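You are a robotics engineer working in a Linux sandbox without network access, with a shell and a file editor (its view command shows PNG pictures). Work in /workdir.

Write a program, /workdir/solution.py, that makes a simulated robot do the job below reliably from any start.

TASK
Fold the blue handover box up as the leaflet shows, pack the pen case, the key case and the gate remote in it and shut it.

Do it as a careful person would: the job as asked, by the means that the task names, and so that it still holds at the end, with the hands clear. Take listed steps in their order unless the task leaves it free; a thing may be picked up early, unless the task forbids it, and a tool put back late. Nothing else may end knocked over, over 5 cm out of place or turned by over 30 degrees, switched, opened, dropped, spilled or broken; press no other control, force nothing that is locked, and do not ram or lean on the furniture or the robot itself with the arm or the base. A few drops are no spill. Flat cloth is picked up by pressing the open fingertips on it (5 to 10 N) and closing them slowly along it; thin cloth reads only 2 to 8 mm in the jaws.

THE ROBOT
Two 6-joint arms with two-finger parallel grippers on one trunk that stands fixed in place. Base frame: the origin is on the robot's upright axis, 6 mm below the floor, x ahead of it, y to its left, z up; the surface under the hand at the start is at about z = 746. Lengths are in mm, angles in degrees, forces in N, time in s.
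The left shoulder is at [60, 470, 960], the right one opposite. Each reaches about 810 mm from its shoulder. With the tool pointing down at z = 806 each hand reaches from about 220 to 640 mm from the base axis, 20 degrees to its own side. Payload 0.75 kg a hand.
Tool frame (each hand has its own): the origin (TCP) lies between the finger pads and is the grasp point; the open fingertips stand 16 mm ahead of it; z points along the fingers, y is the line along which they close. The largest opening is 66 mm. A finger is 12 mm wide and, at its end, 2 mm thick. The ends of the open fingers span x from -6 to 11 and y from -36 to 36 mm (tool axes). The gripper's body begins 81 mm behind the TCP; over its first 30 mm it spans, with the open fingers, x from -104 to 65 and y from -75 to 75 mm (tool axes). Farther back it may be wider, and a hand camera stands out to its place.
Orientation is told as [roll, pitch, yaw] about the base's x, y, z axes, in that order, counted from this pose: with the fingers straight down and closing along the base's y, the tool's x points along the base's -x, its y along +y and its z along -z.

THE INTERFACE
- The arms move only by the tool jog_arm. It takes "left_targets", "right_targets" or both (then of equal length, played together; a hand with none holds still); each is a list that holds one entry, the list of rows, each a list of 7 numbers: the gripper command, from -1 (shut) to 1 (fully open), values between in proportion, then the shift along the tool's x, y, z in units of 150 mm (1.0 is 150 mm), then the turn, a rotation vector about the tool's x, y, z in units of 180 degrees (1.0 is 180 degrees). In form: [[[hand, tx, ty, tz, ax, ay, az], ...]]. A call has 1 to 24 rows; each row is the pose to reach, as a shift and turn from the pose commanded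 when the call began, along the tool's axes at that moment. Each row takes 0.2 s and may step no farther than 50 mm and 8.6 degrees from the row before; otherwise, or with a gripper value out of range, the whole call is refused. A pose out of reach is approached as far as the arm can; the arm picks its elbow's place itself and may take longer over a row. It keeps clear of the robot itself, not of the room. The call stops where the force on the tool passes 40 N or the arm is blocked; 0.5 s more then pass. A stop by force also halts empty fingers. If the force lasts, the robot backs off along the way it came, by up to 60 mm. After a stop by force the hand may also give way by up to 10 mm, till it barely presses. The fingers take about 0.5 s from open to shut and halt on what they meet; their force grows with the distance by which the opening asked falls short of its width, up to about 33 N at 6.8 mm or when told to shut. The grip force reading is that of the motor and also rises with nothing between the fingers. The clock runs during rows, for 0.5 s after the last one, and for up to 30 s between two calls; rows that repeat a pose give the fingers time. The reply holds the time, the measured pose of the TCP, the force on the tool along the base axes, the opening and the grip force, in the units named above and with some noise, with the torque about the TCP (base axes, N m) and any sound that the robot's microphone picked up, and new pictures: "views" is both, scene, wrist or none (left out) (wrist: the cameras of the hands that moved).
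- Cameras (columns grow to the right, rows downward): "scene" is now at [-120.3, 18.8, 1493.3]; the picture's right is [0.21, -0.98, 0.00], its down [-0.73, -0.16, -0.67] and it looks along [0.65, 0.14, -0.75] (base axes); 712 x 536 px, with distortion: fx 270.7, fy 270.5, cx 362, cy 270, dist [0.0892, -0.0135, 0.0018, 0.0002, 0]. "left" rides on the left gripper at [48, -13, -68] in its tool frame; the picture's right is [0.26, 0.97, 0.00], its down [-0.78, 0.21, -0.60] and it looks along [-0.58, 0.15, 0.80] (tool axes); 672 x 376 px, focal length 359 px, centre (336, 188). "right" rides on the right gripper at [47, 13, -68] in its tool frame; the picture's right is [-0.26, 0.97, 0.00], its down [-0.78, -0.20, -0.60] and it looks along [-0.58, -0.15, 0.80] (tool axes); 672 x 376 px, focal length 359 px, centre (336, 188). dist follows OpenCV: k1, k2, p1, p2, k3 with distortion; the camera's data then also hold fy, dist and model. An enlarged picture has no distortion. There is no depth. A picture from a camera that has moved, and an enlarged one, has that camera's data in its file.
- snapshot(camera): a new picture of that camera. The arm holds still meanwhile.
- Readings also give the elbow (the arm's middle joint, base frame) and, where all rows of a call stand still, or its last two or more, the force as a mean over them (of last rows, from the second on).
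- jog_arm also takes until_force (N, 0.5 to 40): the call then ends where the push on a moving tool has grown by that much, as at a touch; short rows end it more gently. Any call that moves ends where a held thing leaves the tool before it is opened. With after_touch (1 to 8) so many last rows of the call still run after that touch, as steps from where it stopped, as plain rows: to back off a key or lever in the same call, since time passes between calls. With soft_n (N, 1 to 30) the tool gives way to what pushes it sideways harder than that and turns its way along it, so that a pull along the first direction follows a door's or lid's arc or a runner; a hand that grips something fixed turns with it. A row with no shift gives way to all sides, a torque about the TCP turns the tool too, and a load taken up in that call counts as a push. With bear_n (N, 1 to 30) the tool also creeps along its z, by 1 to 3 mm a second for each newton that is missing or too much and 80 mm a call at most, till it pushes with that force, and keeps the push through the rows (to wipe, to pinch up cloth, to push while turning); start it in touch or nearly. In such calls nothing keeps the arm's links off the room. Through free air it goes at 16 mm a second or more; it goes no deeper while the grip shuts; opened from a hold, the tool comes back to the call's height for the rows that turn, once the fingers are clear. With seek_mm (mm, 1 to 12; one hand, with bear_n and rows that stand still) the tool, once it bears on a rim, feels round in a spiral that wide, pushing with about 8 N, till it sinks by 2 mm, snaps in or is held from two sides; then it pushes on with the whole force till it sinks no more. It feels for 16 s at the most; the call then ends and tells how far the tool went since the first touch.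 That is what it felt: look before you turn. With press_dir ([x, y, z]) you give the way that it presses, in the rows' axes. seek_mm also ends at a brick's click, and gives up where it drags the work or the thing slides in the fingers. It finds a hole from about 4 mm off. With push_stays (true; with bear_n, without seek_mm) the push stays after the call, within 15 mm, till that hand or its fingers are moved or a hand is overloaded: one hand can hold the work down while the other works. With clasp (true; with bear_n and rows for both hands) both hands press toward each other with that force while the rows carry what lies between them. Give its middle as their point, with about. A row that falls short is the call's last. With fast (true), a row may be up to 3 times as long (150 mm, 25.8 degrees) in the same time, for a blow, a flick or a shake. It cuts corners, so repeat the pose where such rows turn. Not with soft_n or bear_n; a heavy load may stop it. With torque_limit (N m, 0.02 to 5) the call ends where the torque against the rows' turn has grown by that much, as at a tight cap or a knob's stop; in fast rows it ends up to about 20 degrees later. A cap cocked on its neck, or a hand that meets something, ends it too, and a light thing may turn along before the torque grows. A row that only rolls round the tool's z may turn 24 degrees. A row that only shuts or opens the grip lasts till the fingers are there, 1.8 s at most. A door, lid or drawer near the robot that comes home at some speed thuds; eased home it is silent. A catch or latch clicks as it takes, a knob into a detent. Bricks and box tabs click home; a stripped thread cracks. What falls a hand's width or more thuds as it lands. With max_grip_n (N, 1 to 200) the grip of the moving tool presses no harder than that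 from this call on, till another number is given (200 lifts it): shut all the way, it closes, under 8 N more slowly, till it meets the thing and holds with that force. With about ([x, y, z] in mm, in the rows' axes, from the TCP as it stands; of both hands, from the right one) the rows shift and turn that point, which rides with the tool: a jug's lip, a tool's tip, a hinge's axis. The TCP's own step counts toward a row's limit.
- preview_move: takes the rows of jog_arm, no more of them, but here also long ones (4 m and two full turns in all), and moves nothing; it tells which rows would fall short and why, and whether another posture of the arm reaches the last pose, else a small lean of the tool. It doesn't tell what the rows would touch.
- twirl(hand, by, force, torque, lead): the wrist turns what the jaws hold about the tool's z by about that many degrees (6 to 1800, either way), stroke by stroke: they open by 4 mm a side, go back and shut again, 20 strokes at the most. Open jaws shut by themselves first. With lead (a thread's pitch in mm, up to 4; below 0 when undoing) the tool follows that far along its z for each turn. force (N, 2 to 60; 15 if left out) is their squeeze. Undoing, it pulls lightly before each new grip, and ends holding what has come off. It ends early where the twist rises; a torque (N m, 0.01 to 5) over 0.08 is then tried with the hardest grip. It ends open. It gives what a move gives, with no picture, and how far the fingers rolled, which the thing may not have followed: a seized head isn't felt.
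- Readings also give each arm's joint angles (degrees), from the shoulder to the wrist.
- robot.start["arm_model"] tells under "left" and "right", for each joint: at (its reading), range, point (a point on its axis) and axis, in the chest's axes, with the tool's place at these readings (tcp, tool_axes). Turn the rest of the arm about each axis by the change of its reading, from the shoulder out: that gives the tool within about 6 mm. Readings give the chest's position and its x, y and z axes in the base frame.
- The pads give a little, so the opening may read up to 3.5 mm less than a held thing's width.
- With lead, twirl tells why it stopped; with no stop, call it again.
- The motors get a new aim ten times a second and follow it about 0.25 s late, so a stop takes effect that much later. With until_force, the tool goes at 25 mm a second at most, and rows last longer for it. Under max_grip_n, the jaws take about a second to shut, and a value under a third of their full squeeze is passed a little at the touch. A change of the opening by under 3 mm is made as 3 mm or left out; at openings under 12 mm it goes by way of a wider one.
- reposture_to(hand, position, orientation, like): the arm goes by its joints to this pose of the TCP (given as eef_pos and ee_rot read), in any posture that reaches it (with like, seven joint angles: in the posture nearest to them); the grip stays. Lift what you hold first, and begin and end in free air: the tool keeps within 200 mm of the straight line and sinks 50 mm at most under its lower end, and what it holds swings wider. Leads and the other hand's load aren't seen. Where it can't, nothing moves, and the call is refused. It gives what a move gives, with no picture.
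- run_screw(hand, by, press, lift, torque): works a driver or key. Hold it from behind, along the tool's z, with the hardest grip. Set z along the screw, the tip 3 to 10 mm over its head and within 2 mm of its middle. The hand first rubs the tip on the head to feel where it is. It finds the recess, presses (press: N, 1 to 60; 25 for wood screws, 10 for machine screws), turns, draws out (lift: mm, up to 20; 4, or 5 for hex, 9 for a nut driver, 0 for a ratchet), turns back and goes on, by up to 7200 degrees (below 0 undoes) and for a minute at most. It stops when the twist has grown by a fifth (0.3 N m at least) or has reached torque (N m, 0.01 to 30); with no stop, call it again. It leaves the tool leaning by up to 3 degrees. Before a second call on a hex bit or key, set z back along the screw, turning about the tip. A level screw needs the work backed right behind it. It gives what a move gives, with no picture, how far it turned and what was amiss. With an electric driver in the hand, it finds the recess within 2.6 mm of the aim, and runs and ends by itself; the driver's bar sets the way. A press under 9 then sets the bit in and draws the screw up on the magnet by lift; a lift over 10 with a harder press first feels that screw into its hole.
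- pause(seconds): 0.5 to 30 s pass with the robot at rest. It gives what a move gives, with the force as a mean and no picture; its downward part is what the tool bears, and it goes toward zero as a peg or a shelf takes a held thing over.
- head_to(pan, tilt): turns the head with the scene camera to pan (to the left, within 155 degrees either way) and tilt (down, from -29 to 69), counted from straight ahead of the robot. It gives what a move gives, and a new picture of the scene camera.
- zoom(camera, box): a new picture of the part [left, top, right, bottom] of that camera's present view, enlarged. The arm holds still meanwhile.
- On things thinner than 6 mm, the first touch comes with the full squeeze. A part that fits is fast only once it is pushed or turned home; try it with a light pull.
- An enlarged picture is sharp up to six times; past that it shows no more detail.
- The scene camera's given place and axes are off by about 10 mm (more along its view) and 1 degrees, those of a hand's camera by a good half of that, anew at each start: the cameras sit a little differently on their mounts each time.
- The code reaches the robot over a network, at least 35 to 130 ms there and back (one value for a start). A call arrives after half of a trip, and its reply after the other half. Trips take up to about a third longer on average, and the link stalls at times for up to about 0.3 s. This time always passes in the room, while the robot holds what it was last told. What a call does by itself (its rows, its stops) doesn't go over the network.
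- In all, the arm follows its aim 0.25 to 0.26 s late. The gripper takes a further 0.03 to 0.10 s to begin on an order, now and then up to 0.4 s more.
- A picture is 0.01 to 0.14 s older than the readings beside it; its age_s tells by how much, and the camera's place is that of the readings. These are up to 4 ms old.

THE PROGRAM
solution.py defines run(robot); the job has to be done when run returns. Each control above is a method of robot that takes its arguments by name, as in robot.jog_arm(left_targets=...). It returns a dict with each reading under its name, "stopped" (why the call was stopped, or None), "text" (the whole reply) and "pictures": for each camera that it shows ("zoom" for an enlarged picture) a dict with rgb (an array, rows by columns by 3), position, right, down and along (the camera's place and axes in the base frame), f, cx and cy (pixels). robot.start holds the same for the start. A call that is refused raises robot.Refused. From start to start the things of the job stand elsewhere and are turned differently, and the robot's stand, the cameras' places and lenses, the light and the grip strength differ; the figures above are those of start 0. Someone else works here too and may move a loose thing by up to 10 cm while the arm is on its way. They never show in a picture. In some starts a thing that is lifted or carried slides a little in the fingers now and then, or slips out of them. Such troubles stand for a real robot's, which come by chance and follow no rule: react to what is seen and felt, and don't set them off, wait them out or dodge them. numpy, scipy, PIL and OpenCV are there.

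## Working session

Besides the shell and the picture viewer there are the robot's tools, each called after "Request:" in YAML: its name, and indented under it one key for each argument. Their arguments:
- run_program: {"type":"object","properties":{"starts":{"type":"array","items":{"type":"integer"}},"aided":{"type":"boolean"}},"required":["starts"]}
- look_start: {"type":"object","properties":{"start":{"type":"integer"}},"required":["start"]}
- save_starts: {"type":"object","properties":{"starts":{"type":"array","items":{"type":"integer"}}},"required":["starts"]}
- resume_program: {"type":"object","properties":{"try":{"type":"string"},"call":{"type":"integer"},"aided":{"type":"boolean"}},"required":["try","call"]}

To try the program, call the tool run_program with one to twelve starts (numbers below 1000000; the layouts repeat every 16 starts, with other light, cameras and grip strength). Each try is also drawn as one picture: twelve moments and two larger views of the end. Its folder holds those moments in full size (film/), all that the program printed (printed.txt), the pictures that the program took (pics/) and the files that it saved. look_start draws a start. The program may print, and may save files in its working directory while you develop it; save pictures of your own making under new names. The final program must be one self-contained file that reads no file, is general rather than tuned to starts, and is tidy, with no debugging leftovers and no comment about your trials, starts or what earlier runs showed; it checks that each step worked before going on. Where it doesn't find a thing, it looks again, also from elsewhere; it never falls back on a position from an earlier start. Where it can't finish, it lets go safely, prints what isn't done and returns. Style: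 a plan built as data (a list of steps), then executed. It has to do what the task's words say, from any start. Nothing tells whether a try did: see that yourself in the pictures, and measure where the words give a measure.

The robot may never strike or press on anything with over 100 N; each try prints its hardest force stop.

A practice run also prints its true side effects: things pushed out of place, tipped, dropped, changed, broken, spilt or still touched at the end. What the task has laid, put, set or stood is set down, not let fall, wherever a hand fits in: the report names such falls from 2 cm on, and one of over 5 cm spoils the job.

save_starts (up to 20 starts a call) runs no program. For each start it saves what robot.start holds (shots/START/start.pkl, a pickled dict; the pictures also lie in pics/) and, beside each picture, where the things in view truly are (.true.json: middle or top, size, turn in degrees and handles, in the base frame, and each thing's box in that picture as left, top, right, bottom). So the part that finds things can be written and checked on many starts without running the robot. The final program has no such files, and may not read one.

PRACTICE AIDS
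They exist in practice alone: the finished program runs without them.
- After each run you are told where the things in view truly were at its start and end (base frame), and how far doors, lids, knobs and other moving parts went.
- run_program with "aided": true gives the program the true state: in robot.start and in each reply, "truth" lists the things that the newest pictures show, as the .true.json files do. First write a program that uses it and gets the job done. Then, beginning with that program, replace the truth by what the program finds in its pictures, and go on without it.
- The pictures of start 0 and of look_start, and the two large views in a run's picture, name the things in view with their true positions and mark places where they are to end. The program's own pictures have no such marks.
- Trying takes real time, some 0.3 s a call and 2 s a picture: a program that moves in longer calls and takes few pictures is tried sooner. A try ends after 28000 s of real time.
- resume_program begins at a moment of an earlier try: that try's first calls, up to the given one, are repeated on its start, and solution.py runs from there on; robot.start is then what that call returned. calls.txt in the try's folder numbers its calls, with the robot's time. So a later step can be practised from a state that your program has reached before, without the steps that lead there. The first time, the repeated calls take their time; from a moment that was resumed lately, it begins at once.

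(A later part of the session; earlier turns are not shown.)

View /workdir/runs/126_start415/film.png

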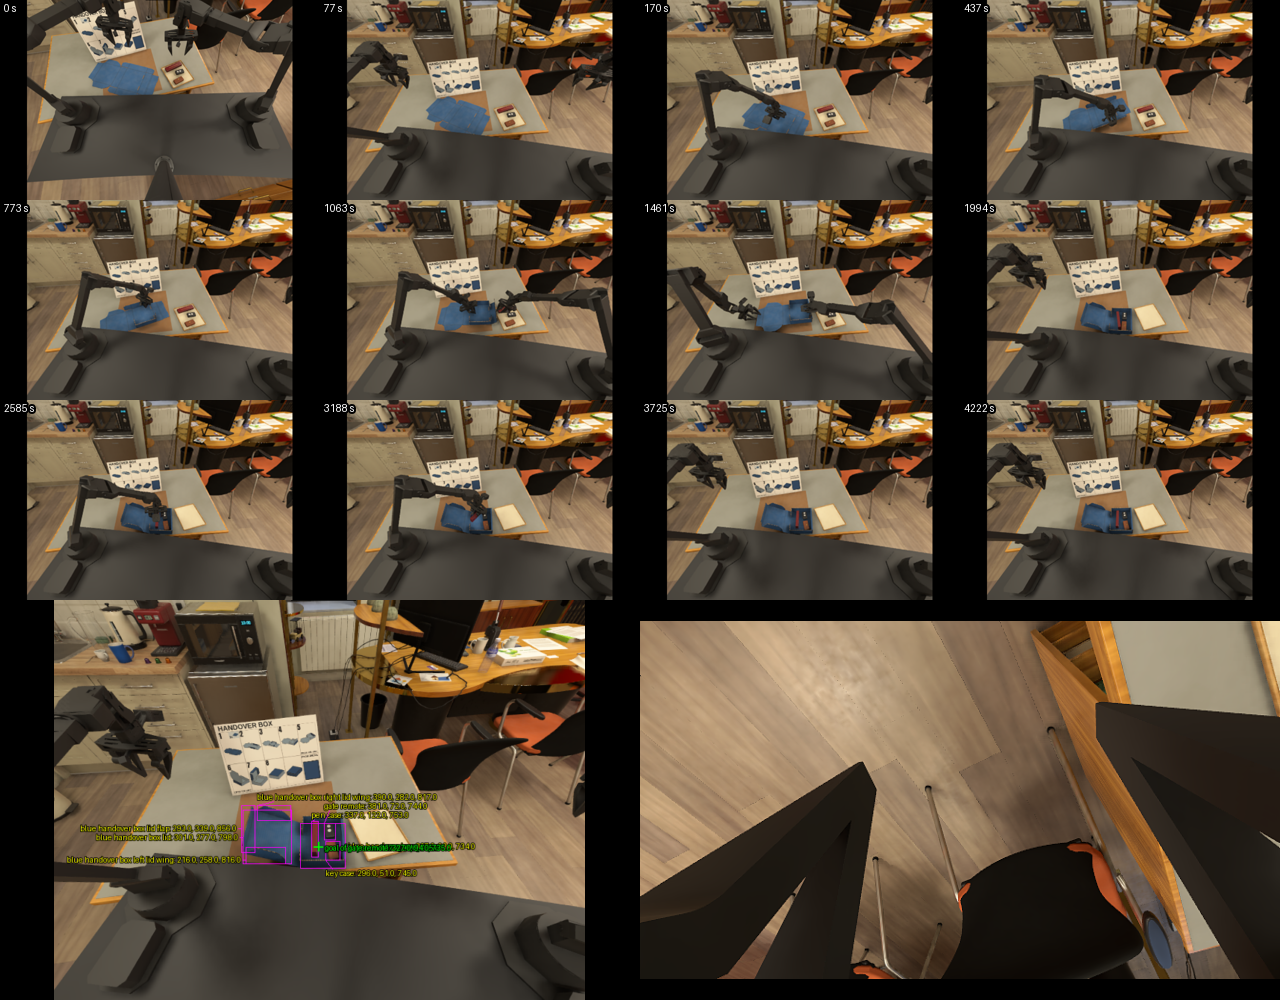

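View /workdir/runs/126_start428/film.png

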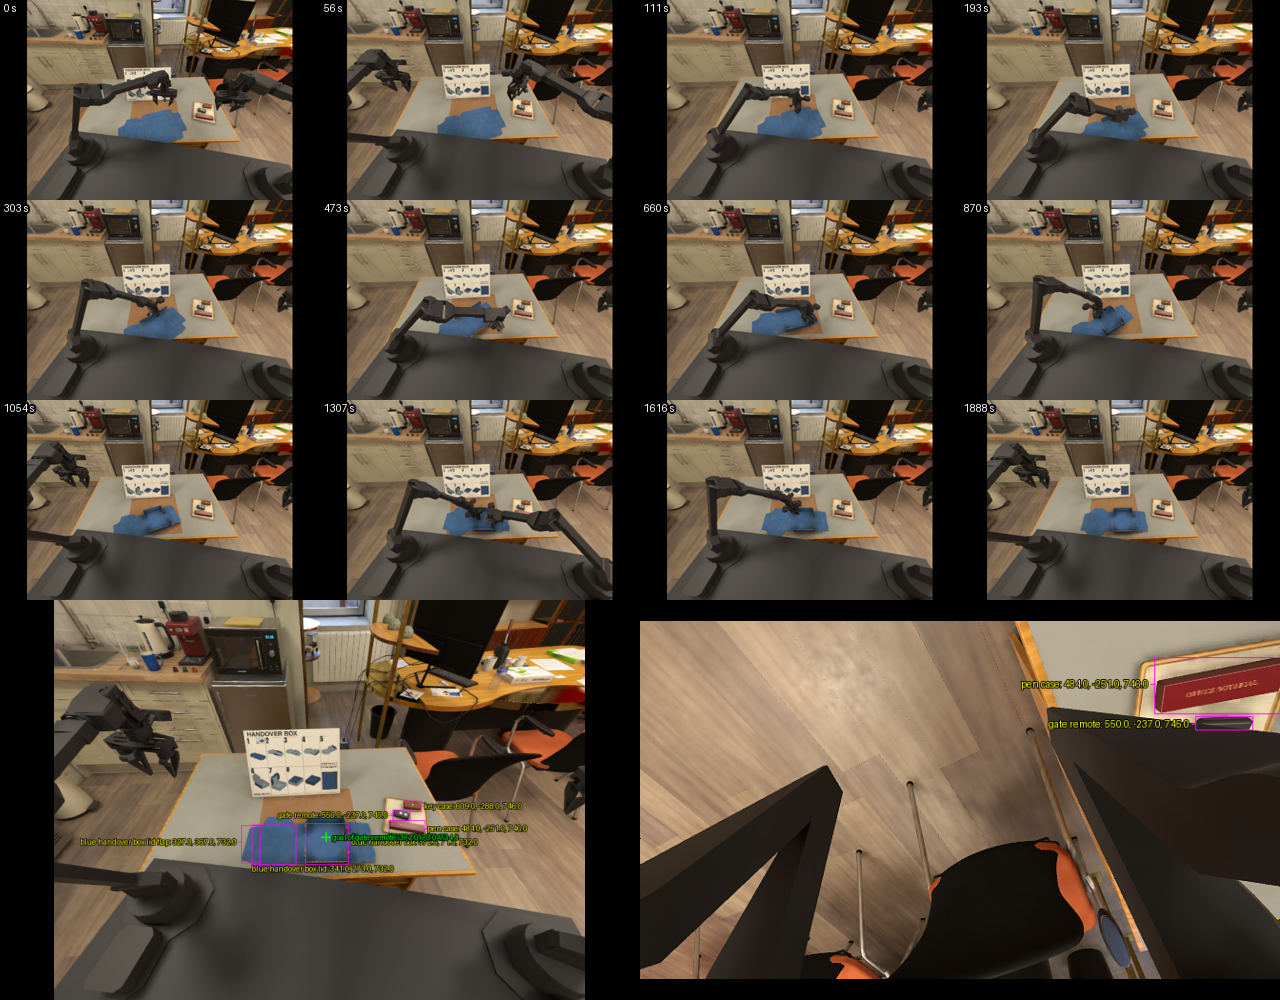

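```bash
cd /workdir && cat src/h_pack.py
```

```text
# ---------------------------------------------------------------- packing

GOOD_MATCH, FAIR_MATCH = 0.55, 0.38


class Item:
    """A thing to pack. Its frame lies under its middle, with x across it and y along it."""

    def __init__(self, name, width, length, height, corner, spot, coloured):
        self.name, self.width, self.coloured = name, width, coloured
        core = block(*np.outer(vec(width - 1, length - 1, height) / 2 - corner, (-1, 1)))
        self.solid = rounded(core, corner) + Z * height / 2
        self.spot = pose(spin(Z * 90), (*spot, CARD / 2))

    def fit(self, view, white, T, span, turns, cell, share):
        """Score and pose of the best match within span of a pose, turned from it by one of turns.

        The paler shades of an item under glare are less telling, so a match on those counts for less."""
        colours, fits = view.colours(white), []
        others = np.any([binary_opening(item.coloured(*colours, 0), iterations=3) for item in ITEMS if item is not self], axis=0)
        for glare in (0, 1):
            votes = 2.0 * (binary_fill_holes(self.coloured(*colours, glare)) & ~others) - 1
            score, found = outline_fit(view, votes, [self.solid], T[:3, 3], span, cell, heading(T[:, 0]) + np.array(turns), 12, share)
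            fits.append((score - 0.12 * glare, found))
        return max(fits, key=lambda fit: fit[0])


PEN_CASE = Item("pen case", 36, 135, 20, 2, (0, 29),
                lambda hue, sat, light, glare: (hue > -25 - 20 * glare) & (hue < 10) & (sat > 0.15 - 0.06 * glare))
KEY_CASE = Item("key case", 38, 74, 20, 6, (-40, -24),
                lambda hue, sat, light, glare: (hue > 10 - 2 * glare) & (hue < 22) & (sat > 0.35 - 0.08 * glare))
REMOTE = Item("gate remote", 36, 66, 18, 5, (42, -24),
              lambda hue, sat, light, glare: (sat < 0.25) & (light < 0.62 + 0.22 * glare))
ITEMS = (PEN_CASE, KEY_CASE, REMOTE)


def in_box(cell, T):
    return (np.abs(apply(inverse(cell.box.T), T[:3, 3])[:2]) < (SIDE_X, WALL_Y)).all()


def resting(cell, T):
    """This pose set down on what is under it: the box's floor, the tray or the table."""
    on_tray = outside(cell.obstacles["tray"], T[:3, 3]) < 0
    return shift(Z * (cell.table + (CARD if in_box(cell, T) else TRAY_FLOOR * on_tray) - T[2, 3])) @ T


def sight_item(cell, item, view, camera, T, span, share=1.0):
    """Score and pose of the best match for an item within span of this pose, if a picture shows this share of it."""
    T = item.fit(view, cell.white[camera], resting(cell, T), span, range(-90, 90, 5), 2.5, share)[1]
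    score, T = item.fit(view, cell.white[camera], resting(cell, T), 10, range(-5, 6), 1.0, share)
    sighted(cell, item, view, camera, score, T)  #DEV
    return score, resting(cell, T)


def sight_from_head(cell, item, T, span):
    view = cell.close_up(T[:3, 3] + block(*[(-span - 60, span + 60)] * 2, (0, 25)))
    return sight_item(cell, item, view, "scene", T, span)


def sight_from_hand(cell, arm, item, T, span, share=1.0):
    view = cell.hand_view(arm)
    view.hide([finger[:12] for finger in arm.hand_parts(arm.tool, arm.opening)[:2]])
    return sight_item(cell, item, view, arm.side, T, span, share)


def find_item(cell, item):
    """Look for an item in the box, on the tray and all round them; then with a hand's camera."""
    cell.park(*cell.arms)
    cell.look()
    sightings = []
    # An item that was dropped may lie askew and match less well.
    for centre, span, enough in ((cell.box.T, 75, GOOD_MATCH), (cell.tray, 100, GOOD_MATCH),
                                 (blend(cell.tray, cell.box.T, 0.3), 300, FAIR_MATCH)):
        sightings.append(sight_from_head(cell, item, centre, span))
        score, T = max(sightings, key=lambda sighting: sighting[0])
        if score > enough:
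            return T
    for centre in (cell.tray, cell.box.T):
        for viewpoint in survey_poses(cell, cell.right, centre[:3, 3])[:2]:
            cell.go(cell.right, viewpoint, OPEN, 90)
            score, T = sight_from_hand(cell, cell.right, item, centre, 200)
            if score > GOOD_MATCH:
                cell.park(cell.right)
                return T
    raise Trouble(f"the {item.name} was not found")


def handling(cell, arm, item, frame, roll, pitch, inner):
    """Stroke down to an item that lies in this frame, and up again."""
    wide = item.width + 12
    tilted = frame @ pose(spin(Y * roll), (0, 0, 6 + abs(roll) / 7))
    stroke = Stroke(cell, arm, [tilted], [(wide / 2, z, 0, wide) for z in (64, 0, 64)], (pitch,), (inner,))
    card, T = cell.box.raised_points(), cell.box.T @ stroke.poses[0, 2]
    room = min(np.vstack(arm.hand_parts(T, wide)[2:])[:, 2].min() - cell.table - 25, arm.clearance(card, T))
    stroke.bias += 3 * max(0, -arm.clearance(card, T, item.width)) + shortfall(room) + abs(roll) / 12 + abs(pitch) / 80
    return stroke


class Transfer:
    """The ways in which either hand can take an item, by its long sides, from a pose to its spot in the box."""

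    def __init__(self, cell, item, T):
        self.cell, self.item, self.T, self.ways = cell, item, T, []
        for arm, *lean in itertools.product(cell.arms, (0, 11, -11, 20, -20), (0, 14, -14, 27, -27, 40, -40), (1, -1)):
            strain = handling(cell, arm, item, inverse(cell.box.T) @ T, *lean).strains(cell.box.T[None]).min()
            for spot in (item.spot, item.spot @ pose(spin(Z * 180))) if strain < 12 else ():
                putting = handling(cell, arm, item, spot, *lean)
                putting.bias += strain
                if putting.bias < 15:
                    self.ways.append((putting, spot))
        self.nearer_arm = min(cell.arms, key=self.distance)

    def distance(self, arm):
        return norm((self.T[:3, 3] - arm.shoulder)[:2])

    def strains(self, places):
        return np.hstack([putting.strains(places) for putting, _ in self.ways])

    def strain(self):
        return self.strains(self.cell.box.T[None]).min() if self.ways else np.inf

    def too_far(self):
        return self.strain() > 7 and self.distance(self.nearer_arm) > 580 and not in_box(self.cell, self.T)

    def draw_nearer(self):
        """Hook the shut fingertips behind the item and slide it sideways, toward the arm."""
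        arm, T, behind = self.nearer_arm, self.T, -self.item.width / 2 - 14
        frame = inverse(self.cell.box.T) @ T @ pose(spin(Z * 180 * (T[:3, 0] @ (T[:3, 3] - arm.shoulder) > 0)))
        keys = [(x, z, 38, 0) for x, z in ((behind, 50), (behind, 10), (60, 10), (54, 10), (54, 50))]
        arm.follow(Stroke(self.cell, arm, [frame], keys, (0, 15, -15)).begin().path(*keys))

    def check_held(self, arm):
        if not 12 < arm.opening < self.item.width + 8:
            raise Trouble(f"the {self.item.name} is not in the hand")

    def pick(self, arm, grip, sure):
        """Take the item, unless the hand's camera shows it elsewhere and its place is not sure. Returns whether it is taken."""
        cell, item = self.cell, self.item
        cell.go(arm, shift(Z * 30) @ self.T @ grip, item.width + 20, 45)
        arm.settle()
        score, seen = sight_from_hand(cell, arm, item, self.T, 10, 0.4)
        miss = (inverse(self.T) @ seen)[:3, 3] * (score > FAIR_MATCH)
        if not sure and (score < GOOD_MATCH or norm(miss) > 14):
            return False
        down = self.T @ shift(X * np.clip(miss[0], -12, 12)) @ grip
        arm.follow([Goal(shift(Z * height) @ down, arm.grip) for height in (22, 0)], pace=5)
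        arm.settle(2, 2)
        arm.jaws(0, 6, max_grip_n=22)
        note(cell, 'picked', arm)  #DEV
        arm.move(shift(Z * 15) @ down)
        self.check_held(arm)
        return True

    def put(self, arm, down):
        self.cell.go(arm, shift(Z * 60) @ down, 0, 66)
        arm.settle()
        self.check_held(arm)
        arm.follow([Goal(shift(Z * 8) @ down, 0), Goal(shift(Z * 3) @ down, 0), Goal(down, 0), Goal(down, 0, -3 * Z)])
        note(self.cell, 'put', arm)  #DEV
        arm.follow([Goal(down, 0)] + [Goal(down, self.item.width + 10)] * 3)
        arm.move(shift(Z * 60) @ down)

    def make(self, sure):
        if self.strain() > 1.5 * MOST_STRAIN:
            raise Trouble(f"neither hand can get at the {self.item.name}")
        putting, spot = self.ways[self.strains(self.cell.box.T[None]).argmin()]
        print('  transfer', putting.stances[0].pitch, putting.stances[0].inner, self.strains(self.cell.box.T[None]).min().round(1), putting.arm.side, round(np.degrees(np.arcsin(putting.stances[0].frame[2, 0]))))  #DEV
        if self.pick(putting.arm, inverse(spot) @ putting.poses[0, 2], sure):
            self.put(putting.arm, self.cell.box.T @ putting.poses[0, 2])


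def pack(cell, items, leave_far_ones=False):
    """Put each item in its spot, unless it lies there. One that is far off can wait till the others are out of its way."""
    for item in items:
        tried_at = np.inf
        for _ in range(8):
            T = find_item(cell, item)
            miss = inverse(cell.box.T @ item.spot) @ T
            if np.abs(miss[:2, 3]).max() < 9 and abs(wrap(heading(miss[:, 0]), 180)) < 9:
                break
            transfer = Transfer(cell, item, T)
            if transfer.ways and place_for(cell, front_grip(cell), transfer, bearable=3):
                continue
            if not transfer.too_far():
                transfer.make(sure=norm(T[:3, 3] - tried_at) < 5)
                tried_at = T[:3, 3]
            elif leave_far_ones:
                break
            else:
                transfer.draw_nearer()
        else:
            raise Trouble(f"the {item.name} does not lie in its place")


# ---------------------------------------------------------------- shutting

def behind_lid(back, lid, reach, roll=-45, opening=0, press=0):
    """Key with a fingertip on the outside of the lid, this far from its hinge, for these angles of back wall and lid."""
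    x, z = WALL_H * vec(-cos(back), sin(back)) + astride(back + lid, reach, -CARD)[:2]
    return x, z, roll, opening, press


def spanning(lid, press=3, gap=1):
    """Key with one fingertip on the lid, which stands at this angle, and the other this far behind the back wall."""
    return behind_lid(90, lid, 57, -np.degrees(np.arccos((57 * sin(lid) + 1 + gap) / OPEN)), OPEN, press)


LOW_HAND = -62
# A finger lies flat across the front wall's top; its sharp tip would dig into the card.
STEADYING = [(14, 72, LOW_HAND, 0), (14, 58, LOW_HAND, 0), (14, 52.5, LOW_HAND, 0), (14, 52.5, LOW_HAND, 0, 15)]
# The push that bends the flap straight down, counted from its crease, and the room that it leaves between the hands.
PUSHING = np.array([(x, z, LOW_HAND, 0, 0, push)
                    for x, z, push in ((-40, -8, 0), (-22, -15, 1), (-16, -24, 2), (-9, -30, 3), (-2, -31, 4))])
TUCKED_GAP = 143.0


def tuck_flap(cell, front, rear):
    """Push the flap in against the left hand, and take it down into the box with both hands."""
    left, right = cell.arms
    x, _, z = rear.tip(left)
    box = cell.box.folded({"back": 90, "lid": np.clip(heading(vec(z - WALL_H, x)), 64, 78)})
    x, _, z = (inverse(front.frame) @ box.T @ box.crease("flap"))[:3, 3]
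    keys = PUSHING + (x, z, 0, 0, 0, 0)
    right.move(front.pose(*keys[0]))
    right.settle()
    note(cell, f'ready {box.folds["lid"]:.1f}', right)  #DEV
    right.follow(front.path(*keys))
    key = keys[-1]
    for _ in range(5):
        slack = (left.tip(-rear.inner) - right.tip()) @ cell.box.T[:3, 1] - TUCKED_GAP
        note(cell, f'pushed {slack:.1f}', right)  #DEV
        if not 2 < abs(slack) < 30:
            break
        key[0] += np.clip(1.5 * slack, -6, 8)
        right.follow(front.path(key, key), pace=3)
    if slack > 8:
        raise Trouble("the flap does not give")
    for lid, key in zip((71, 75, 80), np.linspace(key, (key[0] - 5, 57, *key[2:]), 4)[1:]):
        right.follow(front.path(key, key), pace=3)
        left.follow(rear.path(spanning(lid - 4), spanning(lid), spacing=1.5))
        note(cell, 'lowered', right)  #DEV
    right.ease(0.5, 0)
    right.withdraw(45)


def swing_lid_shut(cell):
    """The right hand keeps the box from sliding while the left brings the lid over; then it tucks the flap in."""
    left, right = cell.arms
    back, lid = cell.box.folds["back"] - 14, min(60, cell.box.folds["lid"])
    # A lid that is creased already is pushed near its hinge, or the wings would jam on the back ears.
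    reach, over = 124 - 1.6 * max(0, lid), spanning(64, gap=7)
    upright = (90, lid, reach, -45 + lid / 4, OPEN, 0)
    raising = [behind_lid(*key) for key in ((back, lid, 190), *np.linspace((back, lid, reach, -45, 0, 0), upright, 7),
                                            *np.linspace(upright, (90, 64, 57, *over[2:]), 8)[1:])]
    at_lid = Stroke(cell, left, [cell.box.crease("back")], raising + [spanning(67), spanning(90)], (0, 10, -10))
    at_flap = Stroke(cell, right, [cell.box.crease("front")], STEADYING + [(-45, 90, LOW_HAND, 0)], (0, -10, 10, -20, -30))
    place_for(cell, front_grip(cell), at_lid, at_flap)
    front, rear = at_flap.easiest(), at_lid.easiest()
    if back + cell.box.folds["lid"] < 138:
        right.follow(at_flap.begin(front).path(*STEADYING))
        note(cell, 'steadied', right)  #DEV
        left.follow(at_lid.begin(rear).path(*raising, spacing=5))
        note(cell, 'raised', left, at_lid.stances[rear].inner)  #DEV
        left.settle(2, 2)
        note(cell, 'settled', left, at_lid.stances[rear].inner)  #DEV
        right.unload()
        note(cell, 'unloaded', right)  #DEV
        right.move(shift(Z * 4) @ right.target, pace=2)
        note(cell, 'lifted', right)  #DEV
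        right.withdraw(80)
        note(cell, 'away', left, at_lid.stances[rear].inner)  #DEV
    else:
        approach(cell, right, cell.box.T @ at_flap.poses[front, -1], 0)
        approach(cell, left, cell.box.T @ at_lid.poses[rear, -3], OPEN)
    rear = at_lid.stances[rear].moved(cell.box.T)
    left.follow(rear.path(over, spanning(67)))
    note(cell, 'spanned', left, rear.inner)  #DEV
    tuck_flap(cell, at_flap.stances[front].moved(cell.box.T), rear)
    left.follow(rear.path(spanning(80), spanning(90), spacing=2))
    if rear.tip(left)[2] < 60:
        left.follow(rear.path(spanning(90), spanning(90, 16)))
        left.hold(10)
    note(cell, 'pressed', left, rear.inner)  #DEV
    left.unload()
    left.withdraw(60)
    cell.park(right, left)


LID_CREASES = {"back": (21, 99), "lid": (-6, 105)}
SHUT = {"back": 88, "lid": 94, "flap": 86}


def lid_is_down(box):
    return box.folds["back"] + box.folds["lid"] > 174


def box_is_shut(cell):
    """Whether a picture fits the shut box, and shows no card where an open lid would be."""
    view = cell.box_view(LID_CREASES)
    box = track(view, cell.box.folded(SHUT), {"lid": (60, 105)})
    ajar = [{"back": back, "lid": lid} for back in (40, 65, 88) for lid in (30, 70)]
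    return Edges(view, box).agree(110) and lid_is_down(box) and not card_shows(view, box, ajar)


def shut_lid(cell):
    cell.obstacles["tray"] = planes_of(apply(cell.tray, EMPTY_TRAY))
    for _ in range(4):
        if box_is_shut(cell):
            return
        cell.look(LID_CREASES)
        if not lid_is_down(cell.box):
            swing_lid_shut(cell)
            cell.box = cell.box.folded({"back": 88, "lid": 92})
    raise Trouble("the lid is not seen to be shut")
```

```bash
cd /workdir && sed -n 254,420p src/g_fold.py
```

```text
def anchor_for(cell, *strokes):
    """Place the box for strokes at the front wall, and hold its floor down with the left hand."""
    if cell.hold and not cell.hold.opening:
        if all(stroke.strains(cell.box.T[None]).min() < 1.5 for stroke in strokes):
            return
        cell.hold.release()
        cell.look()
    anchor = floor_press(cell, -30)
    place_for(cell, left_hold(cell), anchor, *strokes)
    Hold(anchor).press(-26 * Z - 5 * cell.box.T[:3, 1])
    cell.look()


def bend_top(cell):
    arm = cell.right
    for _ in range(3):
        cell.look(FRONT_CREASES)
        if cell.box.folds["top"] + cell.box.folds["inner"] > 35:
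            return
        entry = (*astride(cell.box.folds["front"], 118, 45)[:2], -45, 45)
        frames = [cell.box.crease("front", along) for along in (-10, -40, -60)]
        stroke = Stroke(cell, arm, frames, [entry] + BENDING, (-25, -15, -33), twists=(0, 0.6))
        anchor_for(cell, stroke)
        stance = stroke.begin()
        arm.follow(stance.path(*stroke.keys, spacing=2.5), max_grip_n=200)
        arm.hold(9)
        note(cell, 'bent', arm, stance.inner)  #DEV
        arm.follow(stance.path(BENDING[-1], *UNBENDING, spacing=4))
    raise Trouble("the wall's top takes no crease")


def roll_over(arm, stance, keys):
    """Follow the keys one by one, and correct the push by how far the fingertip lags or runs ahead."""
    extra = np.zeros(6)
    for last, key in zip(keys, keys[1:]):
        arm.follow(stance.path(last + extra, key + extra, spacing=2.5), max_grip_n=200)
        note(CELL[0], f'rolled {key[0] - 79:.0f},{key[1] + 1.5:.0f} x{extra[5]:.1f}', arm, stance.inner)  #DEV
        lag = (key[0] - stance.tip(arm)[0]) / arm.compliance(stance.frame[:3, 0])
        extra[5] = max(-1.5, extra[5] + np.clip(0.8 * lag, -1.5, 1.5))


def work_down(arm, stance):
    """Squeeze the doubled wall, and rock the jaws down it till they have dragged its tabs into the slots."""
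    clamp(arm, 26)
    arm.hold(3)
    rocking = [about(arm.tip(), arm.tool[:3, 1], rock) @ arm.tool for rock in (0, 8, -8, 8, -8, 0)]
    rocking = [T for T in rocking if arm.margin(T) >= min(1, arm.margin(rocking[0]))]
    for count in range(7):
        press = min(20, 8 + 6 * count) if count < 3 or arm.opening < 10 else 10
        arm.follow([Goal(T, 0, -Z * press) for T in rocking])
        note(CELL[0], f'rocked {press}', arm)  #DEV
        if arm.clicks or stance.tip(arm)[2] < 3:
            break
    arm.unload()


def regrip(arm, stance):
    arm.jaws(15, 3)
    arm.move(stance.pose(11, 18, 0, 15))


def weighing_stroke(cell, inner):
    return Stroke(cell, cell.left, [cell.box.crease("front", 72)], WEIGHING, (22,), (inner,))


def work_down_with_help(cell, stance):
    """Work the wall down at its near end, while the left hand leaves the floor and weighs on the far end of its top."""
    left, right = cell.arms
    stroke = weighing_stroke(cell, np.sign(left.tool[:3, 1] @ stance.frame[:3, 0]))
    top, near_end = stroke.stances[stroke.easiest()], stance.moved(shift(-20 * cell.box.T[:3, 0]))
    regrip(right, near_end)
    clamp(right)
    right.unload()
    cell.box = cell.box.folded(LOCKED)
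    cell.hold.rise(65)
    left.move(cell.box.T @ top.pose(*WEIGHING[0]))
    cell.glance({})
    top = top.moved(cell.box.T)
    left.move(top.pose(*WEIGHING[1]))
    left.settle(1)
    left.follow(top.path(*WEIGHING[1:], spacing=2))
    note(cell, 'weighed', left, top.inner)  #DEV
    if top.tip(left)[2] < 46:
        raise Trouble("the left hand missed the wall's top")
    work_down(right, near_end)
    if not right.clicks:
        regrip(right, near_end)
        work_down(right, near_end)
    cell.hold.rise(20)
    left.move(top.pose(*WEIGHING[0]))
    cell.glance({})


def seat_tabs(cell, stance, with_help):
    """Get the tabs into their slots, with a fresh grip if need be, and press them home by the wall's top."""
    arm, place = cell.right, cell.box.T
    for count in range(1 if with_help else 3):
        if count:
            regrip(arm, stance)
        work_down(arm, stance)
        if arm.clicks:
            break
    if with_help and not arm.clicks:
        work_down_with_help(cell, stance)
        stance = stance.moved(cell.box.T @ inverse(place))
    arm.jaws(26, 3)
    note(CELL[0], 'opened', arm)  #DEV
    arm.move(stance.pose(16.5, 64, 0, 26))
    arm.move(stance.pose(6, 62, 0, 0), 0)
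    arm.settle(1)
    arm.follow(stance.path((6, 62, 0, 0), (6, 54, 0, 0), (6, 53.5, 0, 0, 24), spacing=2))
    arm.hold(4)
    note(CELL[0], 'top', arm)  #DEV
    arm.unload()
    arm.move(stance.pose(6, 70, 0, 0))


def front_is_locked(cell):
    """Whether the tabs were heard to click, and the wall is seen to stand by itself."""
    if not cell.right.clicks:
        return False
    cell.park(*cell.free_arms())
    view = cell.box_view({})
    box = track(view, cell.box.folded(LOCKED), {})
    leaning = [{"front": angle, "top": 55, "inner": 30} for angle in (20, 45, 70)]
    locked = Edges(view, box).agree(110) and not card_shows(view, box, leaning)
    looked(cell, view, box, FRONT_CREASES, locked)  #DEV
    if locked:
        cell.box = box
    return locked


def lock_front(cell):
    """The left hand holds the floor down, while the right rolls the inner wall over the front ears."""
    if front_is_locked(cell):
        return
    cell.look(FRONT_CREASES)
    arm, folds = cell.right, cell.box.folds
    again = bool(folds["front"] > 35 and folds["top"] + folds["inner"] > 90)
    keys = ROLLING_AGAIN if again else ROLLING
    stroke = Stroke(cell, arm, [cell.box.crease("front", -20)], keys, (-25, -15, -35, -40), (1,), (1, 1.35, 0.65))
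    anchor_for(cell, stroke, *[weighing_stroke(cell, inner) for inner in (1, -1) if again])
    if folds["front"] > 82:
        stance = stroke.stances[stroke.easiest()].moved(cell.box.T)
        approach(cell, arm, stance.pose(24, 66, 0, 36), 36)
        arm.move(stance.pose(24, 16, 0, 36))
    else:
        stance, arm.clicks = stroke.begin(), 0
        roll_over(arm, stance, keys)
    seat_tabs(cell, stance, with_help=again)
    cell.park(arm)
    cell.hold.release()
    if not front_is_locked(cell):
        raise Trouble("the front wall has not locked")


def raise_back(cell):
    for _ in range(4):
        cell.look({"back": (-3, 75), "lid": (-6, 60)})
        if cell.box.folds["back"] > 30:
            return
        sweep_up(cell, cell.left, "back", 0, 242, 90, front_grip(cell), (26, 3))
    raise Trouble("the back wall does not stay up")


def turning_stroke(cell, name, along, reach, end, pitches, back):
    rest = cell.box.folds[name]
```

```bash
cd /workdir && cat dev/mont.py; for s in 415 428; do echo == $s; ls runs/126_start$s/pics | grep png | wc -l; done; ls runs/126_start428/pics | grep png | sort -n | tail -75 | tr '\n' ' '; awk '$2>980' runs/126_start428/calls.txt | awk '{printf "%s:%s:%s ", $1,$2,substr($4,1,4)}' | cut -c1-3500
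```

```text
import sys,glob,os
from PIL import Image,ImageDraw
# usage: mont.py out cols width files...
out,cols,w=sys.argv[1],int(sys.argv[2]),int(sys.argv[3]);fs=sys.argv[4:]
ims=[]
for f in fs:
    im=Image.open(f).convert('RGB');im=im.resize((w,int(im.height*w/im.width)),Image.LANCZOS);ImageDraw.Draw(im).text((3,3),os.path.basename(f),fill=(255,255,0));ims.append(im)
rows=[ims[i:i+cols] for i in range(0,len(ims),cols)]
W=Image.new('RGB',(cols*w,sum(max(i.height for i in r) for r in rows)));y=0
for r in rows:
    for k,i in enumerate(r):W.paste(i,(k*w,y))
    y+=max(i.height for i in r)
W.save(out)
== 415
483
== 428
130
322_zoom.png 333_zoom.png 342_zoom.png 343_zoom.png 345_zoom.png 356_zoom.png 358_zoom.png 366_zoom.png 368_zoom.png 375_zoom.png 376_zoom.png 380_zoom.png 382_zoom.png 393_zoom.png 395_zoom.png 405_zoom.png 407_zoom.png 409_zoom.png 418_zoom.png 421_zoom.png 430_zoom.png 431_zoom.png 434_zoom.png 445_zoom.png 447_zoom.png 455_zoom.png 462_zoom.png 463_zoom.png 465_zoom.png 474_zoom.png 475_zoom.png 477_zoom.png 483_zoom.png 500_zoom.png 501_zoom.png 508_zoom.png 510_zoom.png 518_zoom.png 541_zoom.png 542_zoom.png 543_scene.png 544_zoom.png 546_zoom.png 550_zoom.png 565_zoom.png 569_zoom.png 572_zoom.png 581_zoom.png 583_zoom.png 591_zoom.png 608_zoom.png 610_zoom.png 616_zoom.png 632_zoom.png 648_zoom.png 673_zoom.png 675_zoom.png 680_zoom.png 697_zoom.png 699_zoom.png 704_zoom.png 717_zoom.png 733_zoom.png 758_zoom.png 761_zoom.png 766_zoom.png 779_zoom.png 797_zoom.png 799_zoom.png 803_zoom.png 819_zoom.png 835_zoom.png 852_zoom.png 854_zoom.png 859_zoom.png 453:982.1:jog_ 454:983.8:jog_ 455:985.2:jog_ 456:986.8:jog_ 457:986.8:zoom 458:991.2:jog_ 459:991.3:zoom 460:993.8:jog_ 461:994.6:jog_ 462:995.3:jog_ 463:996.1:jog_ 464:996.9:jog_ 465:998.8:jog_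 466:1000.2:jog_ 467:1000.2:zoom 468:1005.5:jog_ 469:1006.6:jog_ 470:1007.4:jog_ 471:1008.3:jog_ 472:1009.1:jog_ 473:1010.0:jog_ 474:1016.1:jog_ 475:1021.6:jog_ 476:1027.8:jog_ 477:1032.2:jog_ 478:1033.3:jog_ 479:1034.9:jog_ 480:1036.2:jog_ 481:1037.0:repo 482:1041.7:jog_ 483:1044.0:jog_ 484:1045.2:jog_ 485:1046.8:jog_ 486:1048.0:jog_ 487:1048.8:repo 488:1053.0:jog_ 489:1053.1:zoom 490:1053.5:zoom 491:1053.9:snap 492:1055.0:zoom 493:1061.2:jog_ 494:1061.2:zoom 495:1063.8:jog_ 496:1065.7:jog_ 497:1067.0:jog_ 498:1067.1:zoom 499:1072.3:jog_ 500:1074.1:jog_ 501:1075.0:jog_ 502:1075.8:jog_ 503:1076.6:jog_ 504:1082.5:jog_ 505:1087.8:jog_ 506:1093.4:jog_ 507:1098.8:jog_ 508:1108.3:paus 509:1113.7:jog_ 510:1118.6:jog_ 511:1121.5:jog_ 512:1121.5:zoom 513:1122.9:jog_ 514:1124.6:jog_ 515:1127.3:jog_ 516:1127.4:zoom 517:1133.8:jog_ 518:1138.2:jog_ 519:1138.3:zoom 520:1139.2:jog_ 521:1139.9:jog_ 522:1144.3:jog_ 523:1145.8:jog_ 524:1149.2:jog_ 525:1151.0:jog_ 526:1152.8:jog_ 527:1154.3:jog_ 528:1154.4:zoom 529:1158.8:jog_ 530:1158.8:zoom 531:1161.3:jog_ 532:1162.2:jog_ 533:1163.1:jog_ 534:1163.9:jog_ 535:1164.8:jog_ 536:1166.8:jog_ 537:1168.0:jog_ 538:1168.0:zoom 539:1172.2:jog_ 540:1174.5:jog_ 541:1176.9:jog_ 542:1177.6:jog_ 543:1178.7:jog_ 544:1179.8:jog_ 545:1181.6:jog_ 546:1183.1:jog_ 547:1183.9:repo 548:1188.9:jog_ 549:1190.0:jog_ 550:1191.6:jog_ 551:1192.9:jog_ 552:1193.6:repo 553:1198.0:jog_ 554:1198.1:zoom 555:1203.2:jog_ 556:1203.3:zoom 557:1205.8:jog_ 558:1206.7:jog_ 559:1207.9:jog_ 560:1209.8:jog_ 561:1211.0:jog_ 562:1211.1:zoom 563:1215.2:jog_ 564:1217.6:jog_ 565:1220.0:jog_ 566:1221.0:jog_ 567:1221.8:jog_ 568:1222.5:jog_ 569:1227.9:jog_ 570:1233.3:jog_ 571:1239.1:jog_ 572:1243.2:jog_ 573:1245.6:jog_ 574:1255.2:paus 575:1260.5:jog_ 576:1265.7:jog_ 577:1265.8:zoom 578:1268.0:jog_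 579:1270.3:jog_ 580:1271.1:jog_ 581:1271.9:jog_ 582:1272.8:jog_ 583:1273.6:jog_ 584:1279.5:jog_ 585:1284.8:jog_ 586:1290.6:jog_ 587:1294.9:jog_ 588:1297.2:jog_ 589:1306.8:paus 590:1312.2:jog_ 591:1316.7:jog_ 592:1316.8:zoom 593:1319.0:jog_ 594:1321.4:jog_ 595:1322.4:jog_ 596:1323.3:jog_ 597:1324.1:jog_ 598:1330.0:jog_ 599:1335.3:jog_ 600:1340.8:jog_ 601:1345.1:jog_ 602:1347.5:jog_ 603:1357.1:paus 604:1362.4:jog_ 605:1367.1:jog_ 606:1368.3:jog_ 607:1370.0:jog_ 608:1370.9:jog_ 609:1371.7:repo 610:1376.1:jog_ 611:1377.2:jog_ 612:1378.8:jog_ 613:1380.0:jog_ 614:1380.8:repo 615:1385.2:jog_ 616:1385.2:zoom 617:1390.3:jog_ 618:1390.4:zoom 619:1392.9:jog_ 620:1393.6:jog_ 621:1395.6:jog_ 622:1396.8:jog_ 623:1396.8:zoom 624:1400.4:jog_ 625:1402.8:jog_ 626:1405.2:jog_ 627:1405.9:jog_ 628:1406.7:jog_ 629:1407.8:jog_ 630:1409.0:jog_ 631:1410.7:jog_ 632:1412.2:jog_ 633:1413.0:repo 634:1417.9:jog_ 635:1419.1:jog_ 636:1420.6:jog_ 637:1421.9:jog_ 638:1422.7:repo 639:1427.1:jog_ 640:1427.2:zoom 641:1432.2:jog_ 642:1432.3:zoom 643:1434.8:jog_ 644:1435.6:jog_ 645:1437.5:jog_ 646:1438.7:jog_ 647:1438.8:zoom 648:1442.8:jog_ 649:1445.2:jog_ 650:1447.6:jog_ 651:1453.0:jog_ 652:1458.3:jog_ 653:1463.8:jog_ 654:1468.1:jog_ 655:1470.4:jog_ 656:1480.0:paus 657:1485.4:jog_ 658:1490.1:jog_ 659:1490.2:zoom 660:1492.4:jog_ 661:1494.8:jog_ 662:1495.7:jog_ 663:1496.5:jog_ 664:1497.2:jog_ 665:1498.0:jog_ 666:1504.1:jog_ 667:1509.6:jog_ 668:1514.9:jog_ 669:1519.1:jog_ 670:1521.5:jog_ 671:1531.0:paus 672:1536.
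```

Request:
save_starts:
  starts: [415,428]

```text
shots/415: start.pkl, pics/000_scene.true.json, pics/000_right.true.json, pics/000_left.true.json
shots/428: start.pkl, pics/000_scene.true.json, pics/000_right.true.json, pics/000_left.true.json
```

```bash
cd /workdir/runs/126_start428/pics && python3 /workdir/dev/mont.py /tmp/m.png 4 380 483_zoom.png 500_zoom.png 501_zoom.png 508_zoom.png 510_zoom.png 518_zoom.png 541_zoom.png 542_zoom.png 544_zoom.png 546_zoom.png 550_zoom.png 565_zoom.png 569_zoom.png 591_zoom.png 608_zoom.png 632_zoom.png
```

```text
(no output)
```

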